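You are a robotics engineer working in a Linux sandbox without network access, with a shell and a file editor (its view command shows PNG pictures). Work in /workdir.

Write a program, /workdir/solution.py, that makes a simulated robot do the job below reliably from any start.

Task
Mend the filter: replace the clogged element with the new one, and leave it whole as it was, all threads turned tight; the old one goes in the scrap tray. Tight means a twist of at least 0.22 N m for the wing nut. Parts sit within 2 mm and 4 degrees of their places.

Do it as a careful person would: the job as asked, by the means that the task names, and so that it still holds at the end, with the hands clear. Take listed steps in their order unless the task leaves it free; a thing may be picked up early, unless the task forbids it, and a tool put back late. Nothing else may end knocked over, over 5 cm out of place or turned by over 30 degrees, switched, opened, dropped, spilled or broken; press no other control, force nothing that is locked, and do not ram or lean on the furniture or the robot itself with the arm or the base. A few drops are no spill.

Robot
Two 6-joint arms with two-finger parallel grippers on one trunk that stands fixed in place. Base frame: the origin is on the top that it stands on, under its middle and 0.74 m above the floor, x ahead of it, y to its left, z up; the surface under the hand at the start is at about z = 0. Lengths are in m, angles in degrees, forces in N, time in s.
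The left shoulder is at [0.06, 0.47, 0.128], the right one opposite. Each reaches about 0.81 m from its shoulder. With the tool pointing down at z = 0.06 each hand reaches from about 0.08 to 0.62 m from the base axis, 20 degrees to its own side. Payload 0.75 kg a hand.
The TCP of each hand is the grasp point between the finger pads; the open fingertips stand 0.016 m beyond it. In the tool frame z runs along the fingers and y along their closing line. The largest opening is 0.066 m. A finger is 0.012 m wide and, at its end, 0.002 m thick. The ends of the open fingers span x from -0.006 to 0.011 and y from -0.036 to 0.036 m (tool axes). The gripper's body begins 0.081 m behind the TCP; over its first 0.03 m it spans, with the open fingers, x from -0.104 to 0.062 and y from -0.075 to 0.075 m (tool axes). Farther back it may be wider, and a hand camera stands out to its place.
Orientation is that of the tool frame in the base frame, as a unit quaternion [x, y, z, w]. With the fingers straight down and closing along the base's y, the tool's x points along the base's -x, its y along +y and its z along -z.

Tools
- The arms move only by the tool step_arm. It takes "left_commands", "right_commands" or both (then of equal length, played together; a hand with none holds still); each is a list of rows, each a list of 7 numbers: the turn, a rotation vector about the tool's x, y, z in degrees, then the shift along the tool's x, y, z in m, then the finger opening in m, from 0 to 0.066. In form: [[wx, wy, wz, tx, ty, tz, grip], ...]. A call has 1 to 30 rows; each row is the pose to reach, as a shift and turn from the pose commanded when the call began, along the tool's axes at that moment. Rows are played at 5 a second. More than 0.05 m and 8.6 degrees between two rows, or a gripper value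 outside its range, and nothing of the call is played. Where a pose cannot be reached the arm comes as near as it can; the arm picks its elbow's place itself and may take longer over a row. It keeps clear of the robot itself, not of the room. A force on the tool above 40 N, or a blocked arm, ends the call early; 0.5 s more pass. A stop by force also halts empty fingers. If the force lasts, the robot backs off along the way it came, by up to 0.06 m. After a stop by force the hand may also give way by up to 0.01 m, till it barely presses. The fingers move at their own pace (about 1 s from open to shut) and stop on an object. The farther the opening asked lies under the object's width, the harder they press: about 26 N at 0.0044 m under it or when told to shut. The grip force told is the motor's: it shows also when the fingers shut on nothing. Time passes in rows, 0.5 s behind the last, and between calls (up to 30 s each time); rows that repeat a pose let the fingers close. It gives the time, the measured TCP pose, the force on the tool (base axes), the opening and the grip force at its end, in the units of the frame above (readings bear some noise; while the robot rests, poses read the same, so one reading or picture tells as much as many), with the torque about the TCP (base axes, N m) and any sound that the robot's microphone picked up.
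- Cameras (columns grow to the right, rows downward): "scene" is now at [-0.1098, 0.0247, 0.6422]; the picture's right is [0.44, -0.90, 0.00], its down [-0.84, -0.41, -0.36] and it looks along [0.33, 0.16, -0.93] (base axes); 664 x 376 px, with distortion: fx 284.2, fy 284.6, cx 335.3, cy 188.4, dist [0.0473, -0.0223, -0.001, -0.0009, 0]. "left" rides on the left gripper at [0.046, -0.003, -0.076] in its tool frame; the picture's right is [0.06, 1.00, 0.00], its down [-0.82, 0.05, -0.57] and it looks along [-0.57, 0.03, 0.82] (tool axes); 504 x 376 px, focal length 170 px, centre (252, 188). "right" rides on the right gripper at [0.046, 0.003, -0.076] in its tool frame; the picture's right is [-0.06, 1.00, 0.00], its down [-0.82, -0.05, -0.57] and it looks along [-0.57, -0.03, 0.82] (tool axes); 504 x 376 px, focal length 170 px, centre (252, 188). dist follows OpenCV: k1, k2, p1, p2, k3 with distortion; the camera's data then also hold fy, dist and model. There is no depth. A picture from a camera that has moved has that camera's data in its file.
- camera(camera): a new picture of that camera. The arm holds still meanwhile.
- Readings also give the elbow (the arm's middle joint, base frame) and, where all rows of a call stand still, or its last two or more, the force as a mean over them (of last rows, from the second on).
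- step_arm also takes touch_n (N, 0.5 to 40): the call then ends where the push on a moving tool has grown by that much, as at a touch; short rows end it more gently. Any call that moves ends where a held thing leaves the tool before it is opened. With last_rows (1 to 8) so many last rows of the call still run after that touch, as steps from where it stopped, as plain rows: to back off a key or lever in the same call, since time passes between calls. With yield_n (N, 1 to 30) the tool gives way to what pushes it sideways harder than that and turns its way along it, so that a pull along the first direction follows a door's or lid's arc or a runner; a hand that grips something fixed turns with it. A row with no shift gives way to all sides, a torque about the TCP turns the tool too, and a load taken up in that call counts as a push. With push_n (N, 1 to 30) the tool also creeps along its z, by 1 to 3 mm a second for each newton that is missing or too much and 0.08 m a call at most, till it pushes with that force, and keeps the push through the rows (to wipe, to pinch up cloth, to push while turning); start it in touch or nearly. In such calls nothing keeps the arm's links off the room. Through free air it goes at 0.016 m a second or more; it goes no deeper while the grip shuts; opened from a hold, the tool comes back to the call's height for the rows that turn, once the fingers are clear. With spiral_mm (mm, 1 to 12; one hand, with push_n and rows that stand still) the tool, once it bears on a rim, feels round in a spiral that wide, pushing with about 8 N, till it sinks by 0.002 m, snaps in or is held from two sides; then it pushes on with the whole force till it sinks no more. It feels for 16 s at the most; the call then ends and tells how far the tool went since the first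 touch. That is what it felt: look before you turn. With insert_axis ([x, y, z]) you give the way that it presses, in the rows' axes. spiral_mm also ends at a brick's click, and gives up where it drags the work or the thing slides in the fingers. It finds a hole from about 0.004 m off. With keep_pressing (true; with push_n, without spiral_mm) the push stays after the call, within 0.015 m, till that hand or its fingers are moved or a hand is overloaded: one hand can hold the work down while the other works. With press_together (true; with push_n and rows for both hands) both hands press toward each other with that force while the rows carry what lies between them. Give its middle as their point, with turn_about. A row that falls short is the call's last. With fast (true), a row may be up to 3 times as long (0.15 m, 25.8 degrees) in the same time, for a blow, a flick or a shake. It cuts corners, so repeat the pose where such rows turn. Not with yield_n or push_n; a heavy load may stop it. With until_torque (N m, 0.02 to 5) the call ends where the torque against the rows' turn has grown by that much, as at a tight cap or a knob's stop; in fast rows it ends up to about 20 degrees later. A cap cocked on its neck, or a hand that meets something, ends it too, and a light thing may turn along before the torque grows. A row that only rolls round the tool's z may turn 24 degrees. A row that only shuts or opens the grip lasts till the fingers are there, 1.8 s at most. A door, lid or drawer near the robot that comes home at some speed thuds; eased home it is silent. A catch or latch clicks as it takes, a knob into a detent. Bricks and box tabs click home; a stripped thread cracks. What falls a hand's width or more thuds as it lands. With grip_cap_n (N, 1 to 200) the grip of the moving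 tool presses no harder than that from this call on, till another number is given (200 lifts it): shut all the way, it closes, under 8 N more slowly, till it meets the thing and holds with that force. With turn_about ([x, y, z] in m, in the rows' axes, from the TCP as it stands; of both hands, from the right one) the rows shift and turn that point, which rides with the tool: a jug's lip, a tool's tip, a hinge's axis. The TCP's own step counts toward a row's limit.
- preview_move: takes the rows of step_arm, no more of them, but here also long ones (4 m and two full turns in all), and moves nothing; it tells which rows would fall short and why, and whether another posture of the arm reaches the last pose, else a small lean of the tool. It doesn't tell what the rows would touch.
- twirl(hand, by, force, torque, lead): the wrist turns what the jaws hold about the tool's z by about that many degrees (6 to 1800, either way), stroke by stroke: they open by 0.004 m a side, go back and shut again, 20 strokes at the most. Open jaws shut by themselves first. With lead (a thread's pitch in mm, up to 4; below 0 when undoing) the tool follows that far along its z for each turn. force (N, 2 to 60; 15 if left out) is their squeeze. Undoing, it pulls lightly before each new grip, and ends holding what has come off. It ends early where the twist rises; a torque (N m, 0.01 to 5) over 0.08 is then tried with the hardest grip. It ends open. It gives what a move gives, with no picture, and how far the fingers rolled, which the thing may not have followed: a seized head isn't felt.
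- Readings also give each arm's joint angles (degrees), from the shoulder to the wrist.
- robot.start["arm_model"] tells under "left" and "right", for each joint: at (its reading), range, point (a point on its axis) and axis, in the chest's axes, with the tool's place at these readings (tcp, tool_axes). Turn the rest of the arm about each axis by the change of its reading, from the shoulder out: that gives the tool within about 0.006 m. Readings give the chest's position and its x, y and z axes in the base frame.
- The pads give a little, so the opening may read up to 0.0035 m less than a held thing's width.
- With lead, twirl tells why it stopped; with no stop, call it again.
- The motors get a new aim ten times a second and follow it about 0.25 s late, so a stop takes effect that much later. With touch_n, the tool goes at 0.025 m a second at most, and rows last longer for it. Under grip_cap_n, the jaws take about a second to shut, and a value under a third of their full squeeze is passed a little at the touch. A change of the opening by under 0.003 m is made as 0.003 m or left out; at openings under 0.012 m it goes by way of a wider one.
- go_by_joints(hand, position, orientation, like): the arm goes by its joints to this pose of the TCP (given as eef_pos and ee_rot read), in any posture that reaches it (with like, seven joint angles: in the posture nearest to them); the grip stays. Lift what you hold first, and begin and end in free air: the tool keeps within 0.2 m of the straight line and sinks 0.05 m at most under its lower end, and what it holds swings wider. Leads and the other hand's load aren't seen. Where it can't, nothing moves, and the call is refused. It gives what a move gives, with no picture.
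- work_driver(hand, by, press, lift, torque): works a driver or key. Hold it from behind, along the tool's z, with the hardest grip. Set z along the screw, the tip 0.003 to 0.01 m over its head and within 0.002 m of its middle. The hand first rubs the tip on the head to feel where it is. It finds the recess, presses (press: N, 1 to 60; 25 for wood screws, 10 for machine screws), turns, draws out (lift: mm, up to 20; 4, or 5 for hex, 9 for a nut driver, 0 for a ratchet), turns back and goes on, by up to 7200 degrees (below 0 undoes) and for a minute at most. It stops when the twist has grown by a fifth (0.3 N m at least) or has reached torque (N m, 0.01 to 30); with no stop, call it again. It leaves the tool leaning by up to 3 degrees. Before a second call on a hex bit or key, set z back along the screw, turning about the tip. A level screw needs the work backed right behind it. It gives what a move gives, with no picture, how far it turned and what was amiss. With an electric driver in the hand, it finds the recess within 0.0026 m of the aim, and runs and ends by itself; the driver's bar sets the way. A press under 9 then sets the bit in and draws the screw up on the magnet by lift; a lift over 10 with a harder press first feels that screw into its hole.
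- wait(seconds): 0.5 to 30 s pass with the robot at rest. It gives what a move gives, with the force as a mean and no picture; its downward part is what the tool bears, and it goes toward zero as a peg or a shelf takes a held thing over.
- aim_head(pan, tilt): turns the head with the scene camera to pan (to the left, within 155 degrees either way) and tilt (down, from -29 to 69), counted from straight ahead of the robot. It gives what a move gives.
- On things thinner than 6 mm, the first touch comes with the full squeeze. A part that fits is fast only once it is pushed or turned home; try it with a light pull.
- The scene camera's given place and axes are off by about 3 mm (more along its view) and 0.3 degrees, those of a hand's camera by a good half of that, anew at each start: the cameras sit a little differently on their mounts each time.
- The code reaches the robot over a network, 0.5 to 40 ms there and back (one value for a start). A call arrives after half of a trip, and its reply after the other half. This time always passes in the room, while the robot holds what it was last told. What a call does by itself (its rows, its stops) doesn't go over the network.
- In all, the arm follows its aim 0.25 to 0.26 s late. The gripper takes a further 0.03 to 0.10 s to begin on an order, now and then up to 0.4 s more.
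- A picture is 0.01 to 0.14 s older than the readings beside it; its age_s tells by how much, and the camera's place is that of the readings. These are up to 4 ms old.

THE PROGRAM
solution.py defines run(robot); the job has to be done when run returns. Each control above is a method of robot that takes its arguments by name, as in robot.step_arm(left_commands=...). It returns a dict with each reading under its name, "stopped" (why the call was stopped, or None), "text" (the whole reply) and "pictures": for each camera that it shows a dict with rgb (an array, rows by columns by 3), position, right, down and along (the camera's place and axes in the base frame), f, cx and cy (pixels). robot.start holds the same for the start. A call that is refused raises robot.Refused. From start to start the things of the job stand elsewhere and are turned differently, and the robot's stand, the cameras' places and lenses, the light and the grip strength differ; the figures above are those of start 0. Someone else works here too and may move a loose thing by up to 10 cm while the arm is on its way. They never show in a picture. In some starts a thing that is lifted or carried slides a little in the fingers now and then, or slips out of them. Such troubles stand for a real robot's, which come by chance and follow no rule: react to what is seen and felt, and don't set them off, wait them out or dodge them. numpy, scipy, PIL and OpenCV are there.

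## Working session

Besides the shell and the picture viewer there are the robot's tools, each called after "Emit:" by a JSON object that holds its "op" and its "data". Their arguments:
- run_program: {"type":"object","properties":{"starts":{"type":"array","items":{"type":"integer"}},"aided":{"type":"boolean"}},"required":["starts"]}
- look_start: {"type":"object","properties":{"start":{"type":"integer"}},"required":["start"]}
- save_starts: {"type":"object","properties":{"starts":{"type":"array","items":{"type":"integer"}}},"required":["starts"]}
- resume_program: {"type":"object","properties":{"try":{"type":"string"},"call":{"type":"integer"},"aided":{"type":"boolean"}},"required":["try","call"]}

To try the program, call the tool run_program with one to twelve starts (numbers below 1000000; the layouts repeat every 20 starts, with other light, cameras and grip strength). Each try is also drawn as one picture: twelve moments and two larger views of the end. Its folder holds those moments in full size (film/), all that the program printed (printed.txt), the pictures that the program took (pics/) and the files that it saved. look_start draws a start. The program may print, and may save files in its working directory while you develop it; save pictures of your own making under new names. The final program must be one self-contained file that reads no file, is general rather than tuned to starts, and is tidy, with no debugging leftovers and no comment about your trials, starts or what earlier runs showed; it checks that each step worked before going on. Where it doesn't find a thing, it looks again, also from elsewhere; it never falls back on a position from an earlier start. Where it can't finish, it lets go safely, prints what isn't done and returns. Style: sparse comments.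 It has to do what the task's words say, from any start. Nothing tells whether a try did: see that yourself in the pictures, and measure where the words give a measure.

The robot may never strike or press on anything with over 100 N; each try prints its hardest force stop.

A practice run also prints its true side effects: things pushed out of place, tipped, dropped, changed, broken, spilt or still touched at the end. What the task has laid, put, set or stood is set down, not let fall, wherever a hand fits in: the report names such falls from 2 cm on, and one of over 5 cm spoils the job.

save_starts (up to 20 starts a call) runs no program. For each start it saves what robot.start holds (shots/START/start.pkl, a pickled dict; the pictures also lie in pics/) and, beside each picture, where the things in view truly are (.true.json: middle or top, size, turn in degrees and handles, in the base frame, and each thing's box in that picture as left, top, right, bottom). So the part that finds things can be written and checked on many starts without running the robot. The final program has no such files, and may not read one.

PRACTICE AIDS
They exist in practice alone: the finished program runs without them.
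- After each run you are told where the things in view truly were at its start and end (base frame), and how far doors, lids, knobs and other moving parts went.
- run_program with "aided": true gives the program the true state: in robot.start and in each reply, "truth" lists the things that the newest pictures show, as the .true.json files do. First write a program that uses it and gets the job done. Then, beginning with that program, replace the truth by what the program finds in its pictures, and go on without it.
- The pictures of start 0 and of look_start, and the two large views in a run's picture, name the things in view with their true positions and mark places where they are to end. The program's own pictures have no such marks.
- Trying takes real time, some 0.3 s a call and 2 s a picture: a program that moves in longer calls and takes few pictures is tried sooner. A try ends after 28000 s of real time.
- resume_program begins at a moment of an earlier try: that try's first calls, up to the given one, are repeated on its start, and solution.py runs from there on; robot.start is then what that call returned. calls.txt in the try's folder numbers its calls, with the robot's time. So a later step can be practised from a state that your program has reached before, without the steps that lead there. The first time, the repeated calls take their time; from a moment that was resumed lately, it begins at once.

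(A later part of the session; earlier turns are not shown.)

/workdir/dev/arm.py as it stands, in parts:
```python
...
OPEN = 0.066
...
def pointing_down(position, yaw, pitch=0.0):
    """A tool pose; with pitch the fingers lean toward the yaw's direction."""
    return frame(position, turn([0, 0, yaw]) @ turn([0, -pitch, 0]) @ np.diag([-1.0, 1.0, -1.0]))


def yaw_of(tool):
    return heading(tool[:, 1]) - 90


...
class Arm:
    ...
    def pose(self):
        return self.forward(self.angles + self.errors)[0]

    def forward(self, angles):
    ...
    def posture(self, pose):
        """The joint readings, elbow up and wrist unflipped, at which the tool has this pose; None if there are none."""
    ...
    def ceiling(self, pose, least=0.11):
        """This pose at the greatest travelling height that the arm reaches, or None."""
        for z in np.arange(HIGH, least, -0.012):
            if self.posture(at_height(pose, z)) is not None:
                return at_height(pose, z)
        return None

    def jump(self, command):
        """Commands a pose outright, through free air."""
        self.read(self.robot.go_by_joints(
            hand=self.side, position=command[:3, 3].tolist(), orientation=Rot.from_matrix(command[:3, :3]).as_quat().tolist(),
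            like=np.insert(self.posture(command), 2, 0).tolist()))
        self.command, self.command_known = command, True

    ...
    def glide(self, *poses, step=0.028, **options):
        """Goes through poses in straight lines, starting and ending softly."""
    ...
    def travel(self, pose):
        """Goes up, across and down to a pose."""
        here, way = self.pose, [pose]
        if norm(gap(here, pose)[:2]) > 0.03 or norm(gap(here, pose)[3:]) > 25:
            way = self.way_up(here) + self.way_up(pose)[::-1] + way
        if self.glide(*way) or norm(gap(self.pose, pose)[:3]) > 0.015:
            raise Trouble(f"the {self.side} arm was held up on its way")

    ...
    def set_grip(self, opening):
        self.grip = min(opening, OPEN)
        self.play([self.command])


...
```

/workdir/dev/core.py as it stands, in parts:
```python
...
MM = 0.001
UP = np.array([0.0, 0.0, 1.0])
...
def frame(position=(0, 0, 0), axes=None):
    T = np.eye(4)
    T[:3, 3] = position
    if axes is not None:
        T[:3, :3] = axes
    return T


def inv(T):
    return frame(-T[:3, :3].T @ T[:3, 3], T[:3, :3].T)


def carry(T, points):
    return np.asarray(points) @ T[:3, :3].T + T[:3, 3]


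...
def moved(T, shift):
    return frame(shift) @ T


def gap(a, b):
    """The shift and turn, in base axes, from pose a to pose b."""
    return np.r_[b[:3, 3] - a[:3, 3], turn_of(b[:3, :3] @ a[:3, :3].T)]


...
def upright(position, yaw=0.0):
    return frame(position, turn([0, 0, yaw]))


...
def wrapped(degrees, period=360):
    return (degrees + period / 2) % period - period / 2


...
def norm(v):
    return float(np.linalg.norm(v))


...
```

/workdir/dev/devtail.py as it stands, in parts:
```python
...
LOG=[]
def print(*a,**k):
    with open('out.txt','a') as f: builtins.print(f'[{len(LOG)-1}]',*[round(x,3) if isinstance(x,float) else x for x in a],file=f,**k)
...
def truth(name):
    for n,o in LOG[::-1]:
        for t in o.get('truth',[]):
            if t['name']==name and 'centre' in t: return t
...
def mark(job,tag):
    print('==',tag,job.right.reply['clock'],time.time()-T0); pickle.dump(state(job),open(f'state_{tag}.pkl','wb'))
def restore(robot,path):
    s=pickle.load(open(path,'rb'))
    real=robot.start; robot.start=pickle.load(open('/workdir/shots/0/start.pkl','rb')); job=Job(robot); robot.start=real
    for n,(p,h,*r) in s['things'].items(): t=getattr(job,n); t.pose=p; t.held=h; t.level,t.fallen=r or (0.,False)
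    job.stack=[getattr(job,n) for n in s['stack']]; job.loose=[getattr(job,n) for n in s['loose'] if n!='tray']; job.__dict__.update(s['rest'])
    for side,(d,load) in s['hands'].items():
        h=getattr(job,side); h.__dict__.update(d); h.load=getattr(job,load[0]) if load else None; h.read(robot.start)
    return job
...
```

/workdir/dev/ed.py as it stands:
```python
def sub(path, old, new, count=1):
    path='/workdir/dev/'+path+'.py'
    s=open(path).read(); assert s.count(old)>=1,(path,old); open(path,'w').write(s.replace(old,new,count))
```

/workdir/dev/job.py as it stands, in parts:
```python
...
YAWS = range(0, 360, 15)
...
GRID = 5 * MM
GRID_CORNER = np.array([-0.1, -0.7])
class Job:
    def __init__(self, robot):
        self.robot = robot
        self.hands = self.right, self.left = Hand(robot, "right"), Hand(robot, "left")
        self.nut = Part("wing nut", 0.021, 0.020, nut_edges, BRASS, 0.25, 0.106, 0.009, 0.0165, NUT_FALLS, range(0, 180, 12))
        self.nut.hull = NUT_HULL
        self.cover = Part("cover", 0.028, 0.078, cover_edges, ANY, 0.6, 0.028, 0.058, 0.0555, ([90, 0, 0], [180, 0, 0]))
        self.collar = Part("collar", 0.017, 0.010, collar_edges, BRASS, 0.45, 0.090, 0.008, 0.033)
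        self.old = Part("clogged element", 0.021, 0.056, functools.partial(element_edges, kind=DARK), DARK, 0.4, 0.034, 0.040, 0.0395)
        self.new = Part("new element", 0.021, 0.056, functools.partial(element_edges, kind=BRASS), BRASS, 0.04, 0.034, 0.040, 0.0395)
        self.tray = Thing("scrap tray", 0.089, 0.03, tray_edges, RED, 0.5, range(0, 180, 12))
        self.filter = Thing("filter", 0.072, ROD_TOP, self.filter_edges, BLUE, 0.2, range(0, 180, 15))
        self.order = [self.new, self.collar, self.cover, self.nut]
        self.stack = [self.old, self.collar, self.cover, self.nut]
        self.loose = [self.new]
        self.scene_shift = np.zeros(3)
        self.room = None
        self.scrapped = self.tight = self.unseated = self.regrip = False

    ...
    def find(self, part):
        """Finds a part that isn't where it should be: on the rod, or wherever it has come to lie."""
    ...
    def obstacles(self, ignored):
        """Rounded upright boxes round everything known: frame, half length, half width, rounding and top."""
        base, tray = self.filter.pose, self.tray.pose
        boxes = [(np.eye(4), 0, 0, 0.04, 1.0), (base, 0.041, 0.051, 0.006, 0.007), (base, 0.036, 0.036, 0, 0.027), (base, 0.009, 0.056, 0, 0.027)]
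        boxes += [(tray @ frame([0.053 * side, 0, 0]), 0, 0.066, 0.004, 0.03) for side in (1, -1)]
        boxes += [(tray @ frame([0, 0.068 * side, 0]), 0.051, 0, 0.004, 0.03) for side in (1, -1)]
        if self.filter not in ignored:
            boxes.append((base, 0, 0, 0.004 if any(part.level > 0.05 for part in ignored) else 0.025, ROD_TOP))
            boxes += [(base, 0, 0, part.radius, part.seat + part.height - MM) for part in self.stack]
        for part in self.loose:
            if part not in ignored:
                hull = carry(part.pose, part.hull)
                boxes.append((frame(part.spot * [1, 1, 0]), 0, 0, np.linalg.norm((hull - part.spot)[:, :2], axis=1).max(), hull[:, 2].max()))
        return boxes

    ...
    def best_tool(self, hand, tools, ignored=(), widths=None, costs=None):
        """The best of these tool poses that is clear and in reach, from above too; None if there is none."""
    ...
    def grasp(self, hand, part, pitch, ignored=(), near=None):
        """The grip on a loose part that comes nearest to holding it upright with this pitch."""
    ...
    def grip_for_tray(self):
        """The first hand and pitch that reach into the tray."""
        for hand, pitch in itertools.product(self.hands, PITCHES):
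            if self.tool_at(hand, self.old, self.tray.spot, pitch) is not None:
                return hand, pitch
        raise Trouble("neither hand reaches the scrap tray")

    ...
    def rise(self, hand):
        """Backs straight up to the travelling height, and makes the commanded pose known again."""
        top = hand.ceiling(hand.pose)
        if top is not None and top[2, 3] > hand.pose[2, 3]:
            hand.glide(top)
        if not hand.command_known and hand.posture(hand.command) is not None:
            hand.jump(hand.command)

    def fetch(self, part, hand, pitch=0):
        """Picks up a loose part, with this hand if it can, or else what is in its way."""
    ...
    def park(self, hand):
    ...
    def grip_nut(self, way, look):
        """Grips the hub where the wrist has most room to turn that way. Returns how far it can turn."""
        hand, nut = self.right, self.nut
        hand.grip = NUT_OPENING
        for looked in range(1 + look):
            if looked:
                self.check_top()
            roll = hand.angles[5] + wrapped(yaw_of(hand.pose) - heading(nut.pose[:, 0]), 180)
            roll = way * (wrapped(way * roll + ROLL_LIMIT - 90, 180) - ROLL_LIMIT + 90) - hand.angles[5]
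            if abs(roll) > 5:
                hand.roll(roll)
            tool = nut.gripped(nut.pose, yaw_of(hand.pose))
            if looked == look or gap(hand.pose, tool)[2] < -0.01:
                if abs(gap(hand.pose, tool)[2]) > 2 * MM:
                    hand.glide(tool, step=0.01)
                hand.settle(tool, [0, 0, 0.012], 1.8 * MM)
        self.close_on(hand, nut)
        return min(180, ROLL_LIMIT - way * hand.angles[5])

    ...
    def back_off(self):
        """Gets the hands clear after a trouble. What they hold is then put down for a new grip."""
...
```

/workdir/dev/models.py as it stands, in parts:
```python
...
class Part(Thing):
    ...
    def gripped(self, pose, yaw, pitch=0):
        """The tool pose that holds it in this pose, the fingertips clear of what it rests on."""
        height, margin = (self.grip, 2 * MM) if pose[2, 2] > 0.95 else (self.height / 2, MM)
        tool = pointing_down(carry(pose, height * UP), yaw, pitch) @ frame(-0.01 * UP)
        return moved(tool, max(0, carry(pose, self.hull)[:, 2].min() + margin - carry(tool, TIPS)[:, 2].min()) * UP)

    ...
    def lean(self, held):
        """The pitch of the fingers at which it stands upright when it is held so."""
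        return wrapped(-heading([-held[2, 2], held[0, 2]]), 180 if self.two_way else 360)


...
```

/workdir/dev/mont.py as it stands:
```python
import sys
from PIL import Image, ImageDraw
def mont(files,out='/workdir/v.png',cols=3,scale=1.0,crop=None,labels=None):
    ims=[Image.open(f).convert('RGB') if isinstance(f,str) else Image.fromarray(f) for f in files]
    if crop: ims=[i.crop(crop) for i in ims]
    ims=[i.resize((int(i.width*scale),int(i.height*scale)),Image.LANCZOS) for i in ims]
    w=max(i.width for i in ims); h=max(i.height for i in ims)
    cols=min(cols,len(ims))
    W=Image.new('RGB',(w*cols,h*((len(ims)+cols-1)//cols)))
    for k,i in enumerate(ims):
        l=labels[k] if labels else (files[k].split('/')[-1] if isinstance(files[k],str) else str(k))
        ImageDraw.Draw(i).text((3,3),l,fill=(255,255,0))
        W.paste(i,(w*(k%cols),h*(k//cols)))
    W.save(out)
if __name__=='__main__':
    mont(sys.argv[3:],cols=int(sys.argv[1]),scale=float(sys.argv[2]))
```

```bash
cd /workdir && ./py - <<'EOF'
from ed import sub
sub('arm','''        self.command, self.command_known = self.forward(self.angles)[0], False

    def read''','''        self.command = self.forward(self.angles)[0]

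    def read''')
sub('arm','''    def jump(self, command):
        """Commands a pose outright, through free air."""
        self.read(self.robot.go_by_joints(
            hand=self.side, position=command[:3, 3].tolist(), orientation=Rot.from_matrix(command[:3, :3]).as_quat().tolist(),
            like=np.insert(self.posture(command), 2, 0).tolist()))
        self.command, self.command_known = command, True
''','''    def jump(self, angles):
        """Commands a posture outright."""
        self.command = self.forward(angles)[0]
        self.read(self.robot.go_by_joints(
            hand=self.side, position=self.command[:3, 3].tolist(), orientation=Rot.from_matrix(self.command[:3, :3]).as_quat().tolist(),
            like=np.insert(angles, 2, 0).tolist()))
''')
sub('arm','''            if self.reply["stopped"] or "push_n" in options:
                # The robot has moved the command to about where the arm rests without pressing.
                self.command, self.command_known = self.forward(self.angles + self.lag.mean(0))[0], False
                return self.reply["stopped"]
''','''            stopped = self.reply["stopped"]
            if stopped or "push_n" in options:
                # The robot has shifted the command by itself; this makes it known again, where the arm rests without pressing.
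                self.jump(self.angles + self.lag.mean(0))
                return stopped
''')
sub('arm','if free and self.command_known:','if free and not stopped:')
sub('arm','''        if self.glide(*way) or norm(gap(self.pose, pose)[:3]) > 0.015:
''','''        stopped = self.glide(*way)
        if not stopped and norm(gap(self.pose, pose)[:3]) > 0.008:
            stopped = self.glide(pose)
        if stopped or norm(gap(self.pose, pose)[:3]) > 0.02:
''')
sub('job','''        """Backs straight up to the travelling height, and makes the commanded pose known again."""
''','')
sub('job','''        if not hand.command_known and hand.posture(hand.command) is not None:
            hand.jump(hand.command)
''','')
sub('job','hand.jump(hand.rest)','hand.jump(hand.posture(hand.rest))')
EOF
cat > dev/e12.py <<'EOF'
def main(robot):
    job=restore(robot,'/workdir/runs/014_start13/state_03.pkl'); R=job.right
    R.jump(R.angles+R.lag.mean(0))
    names={'wing nut':'wing nut','cover':'filter cover','collar':'element collar','new element':'new element'}
    def get(part):
        for _ in range(12):
            try:
                if R.load is part and abs(part.lean(part.held))<8 and R.span<part.width+.005: return True
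                loaded=[h for h in job.hands if h.load]
                if loaded: job.park(loaded[0]); print('  TRUTH',truth(names[part.name]))
                elif part not in job.loose: job.find(part); print('  TRUTH',truth(names[part.name]))
                else: job.fetch(part,R)
            except Trouble as e: print('Trouble',e,truth(names[part.name])); job.back_off()
            mark(job,str(len(LOG)))
    for part,spot,z in ((job.cover,(0.15,-0.25),.21),(job.nut,(0.33,-0.33),.21),(job.new,(0.2,-0.02),.19),(job.nut,(0.3,-0.3),.12)):
        if not get(part): return
        R.travel(pointing_down([spot[0]+0.02,spot[1]-0.02,z],90))
        part.pose=R.pose@part.held; R.load=None; R.grip=min(OPEN,part.width+0.02)
        R.glide(pointing_down([spot[0]-0.04,spot[1]+0.04,z],90)); print('DROPPED',part.name)
        if not get(part): return
        job.park(R)
    print('DONE')
EOF
./mk e12
```

```text
(no output)
```

Emit:
{"op": "resume_program", "data": {"try": "014_start13", "call": 123, "aided": true}}

```text
start 13: the program ran to its end; ended at 609 s after 174 calls; force stops 0; side effects: none; picture: runs/020_start13/film.png
truly, at the start (base frame, m): new element middle [0.235, 0.067, 0.028], turned 117.0 degrees; filter cover middle [0.31, -0.07, 0.067], turned -90.0 degrees; wing nut middle [0.31, -0.07, 0.116], turned -90.0 degrees; scrap tray top [0.249, 0.207, 0.004], turned -104.0 degrees; scrap tray middle [0.249, 0.207, 0.015], turned -104.0 degrees; gauging probe middle [0.22, 0.42, 0.066], turned -90.0 degrees; filter leaflet middle [0.517, -0.103, 0.133], turned -81.0 degrees; probe slide middle [0.359, 0.482, 0.079], slid to 0.0 (shut 0.0, open 0.042); swing arm middle [0.373, 0.497, 0.08], turned to 80.0 degrees (shut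 0.0, open 80.0)
truly, at the end (base frame, m): new element middle [0.21, -0.27, 0.028], turned 44.0 degrees; element collar middle [0.172, -0.009, 0.005], turned -90.0 degrees; filter cover middle [0.192, -0.15, 0.039], turned -14.0 degrees; wing nut middle [0.327, -0.21, 0.01], turned 61.0 degrees; clogged element middle [0.31, -0.07, 0.062], turned -87.0 degrees; scrap tray top [0.249, 0.207, 0.004], turned -104.0 degrees; gauging probe middle [0.22, 0.42, 0.066], turned -90.0 degrees; probe slide middle [0.359, 0.482, 0.079], slid to 0.0 (shut 0.0, open 0.042); swing arm middle [0.373, 0.497, 0.08], turned to 80.0 degrees (shut 0.0, open 80.0); filter leaflet middle [0.517, -0.103, 0.133], turned -81.0 degrees; probe leaflet middle [0.569, 0.59, 0.133], turned -90.0 degrees; scrap tray middle [0.249, 0.207, 0.015], turned -104.0 degrees; copper test workpiece middle [0.31, 0.78, 0.008], turned -90.0 degrees
truly, parts that move: probe slide slides from 0 (shut) to 42 (open) mm: 0 at the start, 0 to 0 on the way, 0 at the end; swing arm turns from 0 (shut) to 80 (open) degrees: 80 at the start, 80 to 80 on the way, 80 at the end
```

```bash
cd /workdir && cat > o <<'EOF'
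#!/bin/bash
# o RUN [pattern]
d=/workdir/runs/$1; [ -z "$1" -o "$1" = . ] && d=$(/workdir/last)
if [ -n "$2" ]; then grep -E "$2" $d/out.txt; else grep -v "survey\|  sight\|calib\|^\[[0-9]*\] ==\|as much as was asked" $d/out.txt; fi | sed -E "s/'size': \[[^]]*\],?//; s/'box': \[[^]]*\],?//; s/'name': '[a-z ]*',//; s/(\.[0-9]{3})[0-9]+/\1/g; s/ +/ /g; s/np.float64//g; s/array//g" | cut -c1-${W:-150}
EOF
chmod +x o; ./o
```

```text
[4] seen cover 0.79 0.64 [-0.12 -0.49 0. ] [ 170.11 -127.34 -0.14 -0.19 -0.03 -0. ]
[6] seen cover 0.67 0.71 [-55.05 76.08 0. ] [115. -51.09 0.94 0.06 0.06 0. ]
[9] seen cover 0.71 0.55 [ 0.92 -2.97 0. ] [115.87 -54.12 1.96 -0.01 0.14 -0. ]
[11] seen cover 0.66 0.62 [-0.77 0.55 0. ] [115.04 -53.62 2.62 -0.1 0.22 -0. ]
[13] closed cover 0.056 0.056 [-0.94 -0.48 68.25]
[16] DROPPED cover
[18] search cover (0.660, 0.570, (0.0), ([ 168.34, -271.2 , 0.25, -2.24, 1.01, 0. ]))
[18] TRUTH { 'centre': [0.167, -0.272, 0.039], 'yaw': -14.0, 'tilt': 0, 'foot_top_z': [0.0, 0.078]}
[21] seen cover 0.81 0.71 [-0.59 1.46 0. ] [ 168.29 -269.37 -1.29 -1.69 0.21 -0. ]
[23] seen cover 0.82 0.78 [-0.23 0.22 0. ] [ 168.21 -268.75 0.73 -1.11 -0.02 -0. ]
[25] closed cover 0.056 0.055 [ 0.24 0.18 67.5 ]
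[27] park cover [ 0.19 -0.15 0. ] 89.999 0.0 1.035
[29] load cover 0.39 [ 0.63 0.01 -0.29 -0.39 -0.28 -0. ] 0.66 [ 1.53 -0.14 -1.95 -0.37 -1.12 0. ]
[31] lowered [1.71 0.41 1.32] [-0.5, 0.5, -1.0]
[37] seen wing nut 0.76 0.9 [-1.74 -0.32 0. ] [ 309.27 -206.43 0.07 -0.17 0. 10.12]
[39] seen wing nut 0.77 0.89 [0.6 0.93 0. ] [ 309.87 -205.46 -0.15 0.03 0.01 9.51]
[41] closed wing nut 0.017 0.017 [-0.5 -0.97 17.29]
[44] sound: heard thud
[44] DROPPED wing nut
[46] search wing nut (0.635, 0.729, (0.0), ([ 345.8 , -344.46, 7.95, 72.52, -63.62, -63.72]))
[48] search wing nut (0.637, 0.694, (0.0), ([ 344.69, -342.92, 8.47, 61.79, -69.32, -52.48]))
[48] TRUTH { 'centre': [0.335, -0.346, 0.009], 'yaw': -82.0, 'tilt': 90, 'foot_top_z': [-0.005, 0.023]}
[51] seen wing nut 0.59 0.57 [-0.62 0.9 0. ] [ 344.11 -342.33 9.51 72.25 -64.97 -63.96]
[53] seen wing nut 0.57 0.61 [1.08 0.14 0. ] [ 345.21 -342.36 8.45 70.58 -66.17 -63.87]
[56] closed wing nut 0.041 0.04 [10.37 0.17 11.02]
[58] park wing nut [ 0.31 -0.21 0. ] -255.0 30.0 79.795
[60] load wing nut 0.25 [ 1.1 -0.18 0.35 0.1 0.09 0.01] 0.5 [-0.91 -0.18 5.92 -0.06 -1.54 1.28]
[61] lowered [-0.74 2.29 -0.77] [-1.7, -2.1, 11.2]
[64] TRUTH { 'centre': [0.313, -0.22, 0.01], 'yaw': -159.0, 'tilt': 0, 'foot_top_z': [0.0, 0.02]}
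[67] seen wing nut 0.78 0.96 [ 3.91 -11. 0. ] [ 315.21 -218.26 -0.41 -2.33 -1.61 21.16]
[69] seen wing nut 0.77 0.94 [-0.42 0.67 0. ] [ 314.42 -217.2 -0.53 0.24 0.08 20.83]
[71] closed wing nut 0.017 0.017 [-1.71 0.26 17.34]
[73] park wing nut [ 0.31 -0.21 0. ] 45.001 -0.0 -0.433
[75] load wing nut 0.76 [ 0.22 -0.02 0.33 0.35 0.03 0.35] 0.85 [-0.16 0.09 1.52 1.32 -0.69 0.22]
[76] lowered [-0.21 0.59 -2.12] [-3.7, -1.1, 10.5]
[82] seen new element 0.72 0.57 [-1.38 1.15 0. ] [234.83 69.8 -0.31 0.16 -0.01 -0. ]
[84] seen new element 0.71 0.56 [-0.26 0.88 0. ] [234.64 70.64 -0.65 0.08 -0.15 -0. ]
[86] closed new element 0.039 0.04 [10.18 -0.19 46.84]
[88] park new element [ 0.35 -0.31 0. ] 30.028 0.0 14.857
[90] load new element 0.65 [ 0.37 -0.15 0.4 -0.37 -0.35 0. ] 0.75 [-0.24 -0.33 1.29 -0.07 -1.19 0. ]
[91] lowered [ 0.95 -0.15 -2.76] [-5.4, -3.9, 9.2]
[94] TRUTH { 'centre': [0.349, -0.31, 0.028], 'yaw': 72.0, 'tilt': 0, 'foot_top_z': [0.0, 0.056]}
[97] seen new element 0.67 0.49 [-0.09 -0.98 0. ] [ 350.81 -307.89 0.08 0. 0.09 -0. ]
[99] seen new element 0.76 0.6 [0.6 0.88 0. ] [ 351.45 -306.96 -0.66 0.12 0.02 -0. ]
[102] closed new element 0.04 0.04 [-0.66 -2.22 47.72]
[105] sound: heard thud
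[105] DROPPED new element
[107] search new element (0.720, 0.722, (0.0), ([219.33, -38.24, -0.24, 1.28, -0.78, -0. ]))
[107] TRUTH { 'centre': [0.218, -0.041, 0.028], 'yaw': 74.0, 'tilt': 0, 'foot_top_z': [0.0, 0.056]}
[110] seen new element 0.76 0.83 [-2.27 1.04 0. ] [215.87 -37.68 -0.34 0.28 1.65 0. ]
[112] seen new element 0.73 0.77 [0.57 0.62 0. ] [216.57 -36.92 0.27 0.58 1.38 0. ]
[114] closed new element 0.04 0.04 [-1.52 -0.3 49.14]
[116] park new element [ 0.21 -0.27 0. ] -269.992 -0.0 -1.249
[118] load new element 0.81 [ 1.26 -0.04 0.11 0.24 -0.57 0. ] 0.83 [ 1.46 0.15 0.01 0.63 -0.95 0. ]
[120] lowered [ 0.24 0.33 -0.12] [-2.5, -2.6, -1.6]
[126] seen wing nut 0.79 0.93 [0.19 0.18 0. ] [ 311.14 -206.74 -0.47 -0.03 -0.03 45.3 ]
[128] seen wing nut 0.78 0.94 [-0.1 0.35 0. ] [ 311.04 -206.39 -0.58 -0.04 -0.01 44.92]
[130] closed wing nut 0.017 0.017 [-0.6 -0.5 17.23]
[133] sound: heard thud
[133] DROPPED wing nut
[135] search wing nut (0.586, 0.628, (0.0), ([ 376.6 , -319.73, 8.16, 32.68, -95.11, -80.41]))
[137] search wing nut (0.590, 0.638, (0.0), ([ 376.51, -316.9 , 8.44, 49.37, -93.3 , -91.38]))
[139] search wing nut (0.635, 0.768, (0.0), ([ 377.45, -318.59, 8.45, 53.29, -89.24, -89.06]))
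[139] TRUTH { 'centre': [0.368, -0.313, 0.009], 'yaw': -122.0, 'tilt': 90, 'foot_top_z': [-0.003, 0.021]}
[142] seen wing nut 0.62 0.65 [-0.47 1.39 0. ] [ 376.49 -318.02 9.1 51.04 -93.66 -92.86]
[144] seen wing nut 0.63 0.7 [-0.3 1.27 0. ] [ 376.2 -316.73 9.84 51.54 -94.82 -91.78]
[148] closed wing nut 0.041 0.04 [-6.02 0.58 17.51]
[150] park wing nut [ 0.33 -0.21 0. ] -90.0 -10.0 -42.046
[152] load wing nut 0.38 [ 1.06 -0.08 0.25 0.01 0.15 -1.36] 0.61 [-0.76 -0.08 3.04 -0. 4.13 1.59]
[153] lowered [-0.15 -0.52 -2.71] [-3.5, -4.7, 10.2]
[156] TRUTH { 'centre': [0.331, -0.213, 0.01], 'yaw': 178.0, 'tilt': 0, 'foot_top_z': [0.0, 0.02]}
[160] seen wing nut 0.77 0.93 [-1.38 -3.17 0. ] [ 329.37 -210.44 -0.32 -2.09 1.14 -1.58]
[162] seen wing nut 0.77 0.85 [1.1 1.11 0. ] [ 330.61 -209.22 0.03 -1.45 0.33 -2.8 ]
[166] closed wing nut 0.017 0.017 [ 0.31 -0.69 18.19]
[168] park wing nut [ 0.33 -0.21 0. ] 60.005 -0.0 -0.407
[170] load wing nut 0.56 [ 1.49 0.33 0.25 0.06 0.16 -1.05] 0.73 [ 0.29 0.06 3.42 1.1 -1.07 -0.93]
[171] lowered [-2.34 0.72 -3.36] [-4.5, -2.4, 7.1]
[174] DONE
```

```bash
cd /workdir && ./py - <<'EOF'
from ed import sub
sub('models','''        height, margin = (self.grip, 2 * MM) if pose[2, 2] > 0.95 else (self.height / 2, MM)
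        tool = pointing_down(carry(pose, height * UP), yaw, pitch) @ frame(-0.01 * UP)
        return moved(tool, max(0, carry(pose, self.hull)[:, 2].min() + margin - carry''','''        height = self.grip if pose[2, 2] > 0.95 else self.height / 2
        tool = pointing_down(carry(pose, height * UP), yaw, pitch) @ frame(-0.01 * UP)
        return moved(tool, max(0, carry(pose, self.hull)[:, 2].min() + MM - carry''')
sub('job','0.106, 0.009, 0.0165','0.106, 0.007, 0.0165')
sub('job','0.090, 0.008, 0.033','0.090, 0.007, 0.033')
sub('job','tool = nut.gripped(nut.pose, yaw_of(hand.pose))','tool = moved(nut.gripped(nut.pose, yaw_of(hand.pose)), 2 * MM * UP)')
sub('job','part.seat + part.height - MM) for part in self.stack]','part.seat + part.height - 3 * MM) for part in self.stack]')
s=open('dev/e12.py').read()
s=s[:s.index('    for part,spot,z in')]+'''    for part,spot,z,yaw,pitch in PLAN:
        if not get(part:=getattr(job,part)): return
        R.travel(pointing_down([spot[0],spot[1],z],yaw,pitch))
        part.pose=R.pose@part.held; R.load=None; R.set_grip(OPEN); job.rise(R); print('DROPPED',part.name)
        if not get(part): return
        job.park(R)
    print('DONE')
PLAN=[('cover',(.17,-.13),.09,70,55),('new',(.17,0.02),.08,70,55),('cover',(.28,-.26),.09,-60,-45),('nut',(.325,-.07),.128,90,0),('nut',(.285,-.035),.13,0,0)]
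'''
open('dev/e12.py','w').write(s)
EOF
./mk e12
```

```text
(no output)
```

Emit:
{"op": "resume_program", "data": {"try": "014_start13", "call": 123, "aided": true}}

```text
start 13: the program ran to its end; ended at 226 s after 14 calls; force stops 0; side effects: filter cover is still touched; picture: runs/021_start13/film.png
truly, at the start (base frame, m): new element middle [0.235, 0.067, 0.028], turned 117.0 degrees; filter cover middle [0.31, -0.07, 0.067], turned -90.0 degrees; wing nut middle [0.31, -0.07, 0.116], turned -90.0 degrees; scrap tray top [0.249, 0.207, 0.004], turned -104.0 degrees; scrap tray middle [0.249, 0.207, 0.015], turned -104.0 degrees; gauging probe middle [0.22, 0.42, 0.066], turned -90.0 degrees; filter leaflet middle [0.517, -0.103, 0.133], turned -81.0 degrees; probe slide middle [0.359, 0.482, 0.079], slid to 0.0 (shut 0.0, open 0.042); swing arm middle [0.373, 0.497, 0.08], turned to 80.0 degrees (shut 0.0, open 80.0)
truly, at the end (base frame, m): new element middle [0.235, 0.067, 0.028], turned 117.0 degrees; element collar middle [0.172, -0.009, 0.005], turned -90.0 degrees; filter cover middle [0.115, -0.055, 0.176], turned -90.0 degrees; clogged element middle [0.31, -0.07, 0.062], turned -87.0 degrees; scrap tray top [0.249, 0.207, 0.004], turned -104.0 degrees; gauging probe middle [0.22, 0.42, 0.066], turned -90.0 degrees; probe slide middle [0.359, 0.482, 0.079], slid to 0.0 (shut 0.0, open 0.042); swing arm middle [0.373, 0.497, 0.08], turned to 80.0 degrees (shut 0.0, open 80.0); scrap tray middle [0.249, 0.207, 0.015], turned -104.0 degrees; probe leaflet middle [0.569, 0.59, 0.133], turned -90.0 degrees; filter leaflet middle [0.517, -0.103, 0.133], turned -81.0 degrees; copper test workpiece middle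 [0.31, 0.78, 0.008], turned -90.0 degrees
truly, parts that move: probe slide slides from 0 (shut) to 42 (open) mm: 0 at the start, 0 to 0 on the way, 0 at the end; swing arm turns from 0 (shut) to 80 (open) degrees: 80 at the start, 80 to 80 on the way, 80 at the end
```

```bash
cd /workdir && ./o . "DROP|DONE|search|TRUTH|Trouble|\] park|closed|Error|File|sound|on rod"
```

```text
[13] closed cover 0.056 0.056 [ 0.85 0.28 67.18]
 File "solution.py", line 1555, in run
 File "solution.py", line 1575, in main
 File "solution.py", line 711, in travel
 File "solution.py", line 704, in way_up
 raise Trouble(f"the {self.side} arm has no way to {pose[:3, 3].round(2)}")
<run_path>.Trouble: the right arm has no way to [ 0.17 -0.13 0.09]
```

```bash
cd /workdir && cat > dev/t6.py <<'EOF'
from vis import *
def setup(n):
    st=pickle.load(open(f'/workdir/shots/{n}/start.pkl','rb'))
    class R: start=st
    job=Job(R); T={}
    for f in glob.glob(f'/workdir/shots/{n}/pics/*.true.json'):
        d=json.load(open(f)); d=d if isinstance(d,list) else d.get('things',d.get('truth'))
        for t in d:
            if 'centre' in t: T[t['name']]=t
    job.room=np.full((160,280),0.3)
    if 'filter leaflet' in T:
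        t=T['filter leaflet']; P=upright([*t['centre'][:2],0],t['yaw']); x,y=np.mgrid[:160,:280]*GRID+GRID_CORNER[:,None,None]
        l=np.abs(carry(inv(P),np.dstack([x,y,0*x]))[...,:2])-np.array(t['size'][:2])/2
        job.room=np.linalg.norm(np.maximum(l,0),axis=2)+np.minimum(l.max(2),0)
    for th,nm in ((job.filter,'filter cover'),(job.tray,'scrap tray'),(job.new,'new element')):
        if nm not in T: return None
        th.pose=upright([*T[nm]['centre'][:2],0],T[nm]['yaw']+(90 if th is job.filter else 0))
    for p in job.stack: p.pose=moved(job.filter.pose,p.seat*UP)
    return job
if __name__=='__main__':
  for n in range(20):
    job=setup(n)
    if job is None: print(n,'-'); continue
    R=job.right; job.stack=[job.old]
    try: h,p=job.grip_for_tray()
    except Trouble as e: print(n,e); continue
    t=job.best_tool(R,[job.old.gripped(job.old.pose,y,p if h is R else 0) for y in YAWS],[job.filter])
    g=job.grasp(R,job.new,0)
    print(n,job.filter.spot[:2],h.side,p,t is not None and (round(yaw_of(t)),R.posture(t).round()),'new',g is not None and round(job.new.lean(inv(g)@job.new.pose)))
  for pos,yaw,pitch in (((.2,-.03,.09),70,55),((.17,.04,.08),70,55),((.28,-.26,.09),-100,-50),((.28,-.26,.09),-60,50),((.36,-.3,.09),-60,50)):
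    T=pointing_down(pos,yaw,pitch); print(R.posture(T),R.ceiling(T) is not None)
EOF
./py dev/t6.py
```

```text
0 [ 0.31 -0.07] right 40 (30, array([ 68.,  11., 115., -51.,  31.,  78.])) new 15
1 [ 0.36 -0.12] right 0 (90, array([ 49.,  24.,  84.,  -0.,  72., -41.])) new 0
2 -
3 [ 0.36 -0.12] right 15 (45, array([ 50.,  15., 100.,  -2.,  50.,   6.])) new 15
4 [ 0.31 -0.17] right 0 (90, array([ 50.,  12., 103.,  -0.,  65., -40.])) new 0
5 [ 0.36 -0.17] right 30 (45, array([ 45.,   2., 122.,   0.,  26.,  -0.])) new 0
6 [ 0.31 -0.12] right 15 (60, array([ 54.,  10., 107.,   2.,  48.,  -8.])) new 0
7 [ 0.31 -0.17] right 30 (60, array([ 47.,  -3., 129.,  15.,  26., -26.])) new 0
8 -
9 [ 0.36 -0.12] right 15 (45, array([ 50.,  15., 100.,  -2.,  50.,   6.])) new 15
10 [ 0.31 -0.07] right 40 (30, array([ 68.,  11., 115., -51.,  31.,  78.])) new 0
11 [ 0.36 -0.12] right 0 (90, array([ 49.,  24.,  84.,  -0.,  72., -41.])) new 15
12 -
13 [ 0.31 -0.07] right 40 (30, array([ 68.,  11., 115., -51.,  31.,  78.])) new 15
14 [ 0.31 -0.12] right 40 (30, array([ 65.,   4., 125., -54.,  27.,  79.])) new 0
15 [ 0.36 -0.12] right 30 (45, array([ 51.,   8., 114.,  -6.,  28.,  10.])) new 0
16 [ 0.31 -0.12] right 40 (30, array([ 65.,   4., 125., -54.,  27.,  79.])) new 0
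17 -
18 [ 0.36 -0.12] right 30 (45, array([ 51.,   8., 114.,  -6.,  28.,  10.])) new 0
19 -
None False
None False
None True
[ 67.25  14.88 112.99 -37.56  88.33 141.  ] True
[ 53.52  15.6  111.86 -45.22  81.45 132.56] True
```

```bash
cd /workdir && ./py - <<'EOF'
from ed import sub
sub('e12','''        R.travel(pointing_down([spot[0],spot[1],z],yaw,pitch))
''','''        tools=[pointing_down([spot[0],spot[1],z],y,pitch) for y in YAWS]
        R.travel(job.best_tool(R,tools,costs=[abs(wrapped(y-yaw))/3 for y in YAWS]) if pitch else pointing_down([spot[0],spot[1],z],yaw))
''')
s=open('dev/e12.py').read()
s=s[:s.index('PLAN=[')]+'''PLAN=[('cover',(.2,-.2),.085,-120,50),('new',(.2,-.04),.08,70,50),('nut',(.326,-.07),.128,90,0),('nut',(.275,-.04),.11,0,0)]
'''
open('dev/e12.py','w').write(s)
EOF
./mk e12
```

```text
(no output)
```

Emit:
{"op": "resume_program", "data": {"try": "014_start13", "call": 123, "aided": true}}

```text
start 13: the program ran to its end; ended at 808 s after 250 calls; force stops 0; side effects: none; picture: runs/022_start13/film.png
truly, at the start (base frame, m): new element middle [0.235, 0.067, 0.028], turned 117.0 degrees; filter cover middle [0.31, -0.07, 0.067], turned -90.0 degrees; wing nut middle [0.31, -0.07, 0.116], turned -90.0 degrees; scrap tray top [0.249, 0.207, 0.004], turned -104.0 degrees; scrap tray middle [0.249, 0.207, 0.015], turned -104.0 degrees; gauging probe middle [0.22, 0.42, 0.066], turned -90.0 degrees; filter leaflet middle [0.517, -0.103, 0.133], turned -81.0 degrees; probe slide middle [0.359, 0.482, 0.079], slid to 0.0 (shut 0.0, open 0.042); swing arm middle [0.373, 0.497, 0.08], turned to 80.0 degrees (shut 0.0, open 80.0)
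truly, at the end (base frame, m): new element middle [0.211, -0.27, 0.028], turned -106.0 degrees; element collar middle [0.172, -0.009, 0.005], turned -90.0 degrees; filter cover middle [0.192, -0.151, 0.039], turned 88.0 degrees; wing nut middle [0.329, -0.211, 0.01], turned -120.0 degrees; clogged element middle [0.309, -0.07, 0.062], turned -87.0 degrees; scrap tray top [0.249, 0.207, 0.004], turned -104.0 degrees; gauging probe middle [0.22, 0.42, 0.066], turned -90.0 degrees; probe slide middle [0.359, 0.482, 0.079], slid to 0.0 (shut 0.0, open 0.042); swing arm middle [0.373, 0.497, 0.08], turned to 80.0 degrees (shut 0.0, open 80.0); filter leaflet middle [0.517, -0.103, 0.133], turned -81.0 degrees; probe leaflet middle [0.569, 0.59, 0.133], turned -90.0 degrees; scrap tray middle [0.249, 0.207, 0.015], turned -104.0 degrees; copper test workpiece middle [0.31, 0.78, 0.008], turned -90.0 degrees
truly, parts that move: probe slide slides from 0 (shut) to 42 (open) mm: 0 at the start, 0 to 0 on the way, 0 at the end; swing arm turns from 0 (shut) to 80 (open) degrees: 80 at the start, 80 to 80 on the way, 80 at the end
```

```bash
cd /workdir && ./o . "DROP|DONE|search|TRUTH|Trouble|\] park|closed|Error|File|sound|on rod"
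```

```text
[13] closed cover 0.056 0.056 [-0.07 0.59 67.92]
[18] DROPPED cover
[21] search cover (0.673, 0.626, (0.0), ([ 236.61, -167.29, 26.91, 83.61, -34.91, -35.72]))
[21] TRUTH { 'centre': [0.206, -0.197, 0.028], 'yaw': 134.0, 'tilt': 90, 'foot_top_z': [-0.006, 0.062]}
[30] closed cover 0.055 0.055 [-30.5 0.73 34.17]
[32] park cover [ 0.17 -0.13 0. ] -165.0 -0.0 -49.895
[39] TRUTH { 'centre': [0.173, -0.131, 0.039], 'yaw': 88.0, 'tilt': 0, 'foot_top_z': [0.0, 0.078]}
[46] closed cover 0.055 0.055 [ 0.95 1.32 67.14]
[48] park cover [ 0.19 -0.15 0. ] 89.997 0.0 1.138
[63] closed new element 0.039 0.04 [10.34 -1.46 47.36]
[65] park new element [ 0.35 -0.31 0. ] 30.103 0.0 15.137
[71] TRUTH { 'centre': [0.349, -0.31, 0.028], 'yaw': 73.0, 'tilt': 0, 'foot_top_z': [0.0, 0.056]}
[79] closed new element 0.04 0.04 [ 0.02 -0.11 48.28]
[83] DROPPED new element
[85] search new element (0.525, 0.618, (0.0), ([217.24, -31.14, 20.08, 81.35, -45.66, -45.66]))
[87] search new element (0.487, 0.567, (0.0), ([216.44, -32.59, 19.68, 79.61, -47.46, -48.26]))
[89] search new element (0.587, 0.589, (0.0), ([217.59, -32.85, 20.93, 81.83, -46.69, -45.92]))
[89] TRUTH { 'centre': [0.193, -0.049, 0.021], 'yaw': -60.0, 'tilt': 90, 'foot_top_z': [-0.005, 0.047]}
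[97] closed new element 0.04 0.039 [-25.81 -0.14 -1.64]
[99] park new element [ 0.09 -0.11 0. ] 15.0 10.0 69.128
[110] TRUTH { 'centre': [0.092, -0.11, 0.028], 'yaw': -152.0, 'tilt': 180, 'foot_top_z': [0.0, 0.056]}
[118] closed new element 0.04 0.04 [-0.86 -0.31 49.12]
[120] park new element [ 0.21 -0.27 0. ] 89.998 -0.0 -1.124
[134] closed wing nut 0.017 0.017 [ 0.13 -0.55 15.31]
[138] DROPPED wing nut
[140] on rod wing nut 0.25 0.16 [ 0.96 -1.54 116.32 0.04 0.01 18.95]
[142] on rod wing nut 0.25 0.16 [ 1.36 0.93 115.23 0.05 0.03 154.6 ]
[144] search wing nut (0.630, 0.997, (0.09), ([326.66, -73.08, 89.54, -0.76, 0.23, 90.32]))
[146] search wing nut (0.513, 0.553, (0.0), ([ 300.25, -116.76, 19.56, -111.75, -22.54, -115.71]))
[146] TRUTH { 'centre': [0.325, -0.075, 0.1], 'yaw': -90.0, 'tilt': 0, 'foot_top_z': [0.09, 0.11]}
[153] closed wing nut 0.041 0.04 [-0.96 -0.75 19.94]
[155] park wing nut [ 0.33 -0.21 0. ] 59.97 -0.0 -2.387
[161] TRUTH { 'centre': [0.331, -0.209, 0.01], 'yaw': -30.0, 'tilt': 0, 'foot_top_z': [0.0, 0.02]}
[168] closed wing nut 0.017 0.017 [-0.71 0.03 15.56]
[170] park wing nut [ 0.33 -0.21 0. ] 60.0 0.0 0.007
[183] closed wing nut 0.017 0.017 [ 0.76 0.02 16.52]
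[187] DROPPED wing nut
[189] on rod wing nut 0.27 0.21 [ 1.88 -0.43 117.86 0.02 0.03 18.58]
[191] on rod wing nut 0.24 0.15 [ 1.66 -0.6 118.68 0.06 -0. 148.26]
[193] search wing nut (0.578, 0.617, (0.0), ([240.97, -66.66, 8.89, 66.23, 75.32, 75.34]))
[195] search wing nut (0.584, 0.615, (0.0), ([240. , -70.37, 8.66, 56.61, 85.95, 86.64]))
[197] search wing nut (0.608, 0.642, (0.0), ([240.71, -70.08, 8.81, 63.66, 78.51, 76.8 ]))
[197] TRUTH { 'centre': [0.249, -0.069, 0.009], 'yaw': -77.0, 'tilt': 90, 'foot_top_z': [-0.003, 0.021]}
[205] closed wing nut 0.041 0.04 [9.46 0. 7.58]
[207] park wing nut [ 0.33 -0.21 0. ] -45.0 90.0 110.823
[213] TRUTH { 'centre': [0.333, -0.208, 0.009], 'yaw': -134.0, 'tilt': 90, 'foot_top_z': [0.0, 0.019]}
[222] closed wing nut 0.041 0.04 [-8.27 -0.63 14.29]
[224] park wing nut [ 0.33 -0.21 0. ] -90.0 -20.0 -59.006
[231] TRUTH { 'centre': [0.334, -0.215, 0.01], 'yaw': 1.0, 'tilt': 0, 'foot_top_z': [0.0, 0.02]}
[242] closed wing nut 0.017 0.017 [-0.4 -0.34 15.45]
[244] park wing nut [ 0.33 -0.21 0. ] 60.0 0.0 0.039
[250] DONE
```

```bash
cd /workdir && ./mk e11
```

```text
(no output)
```

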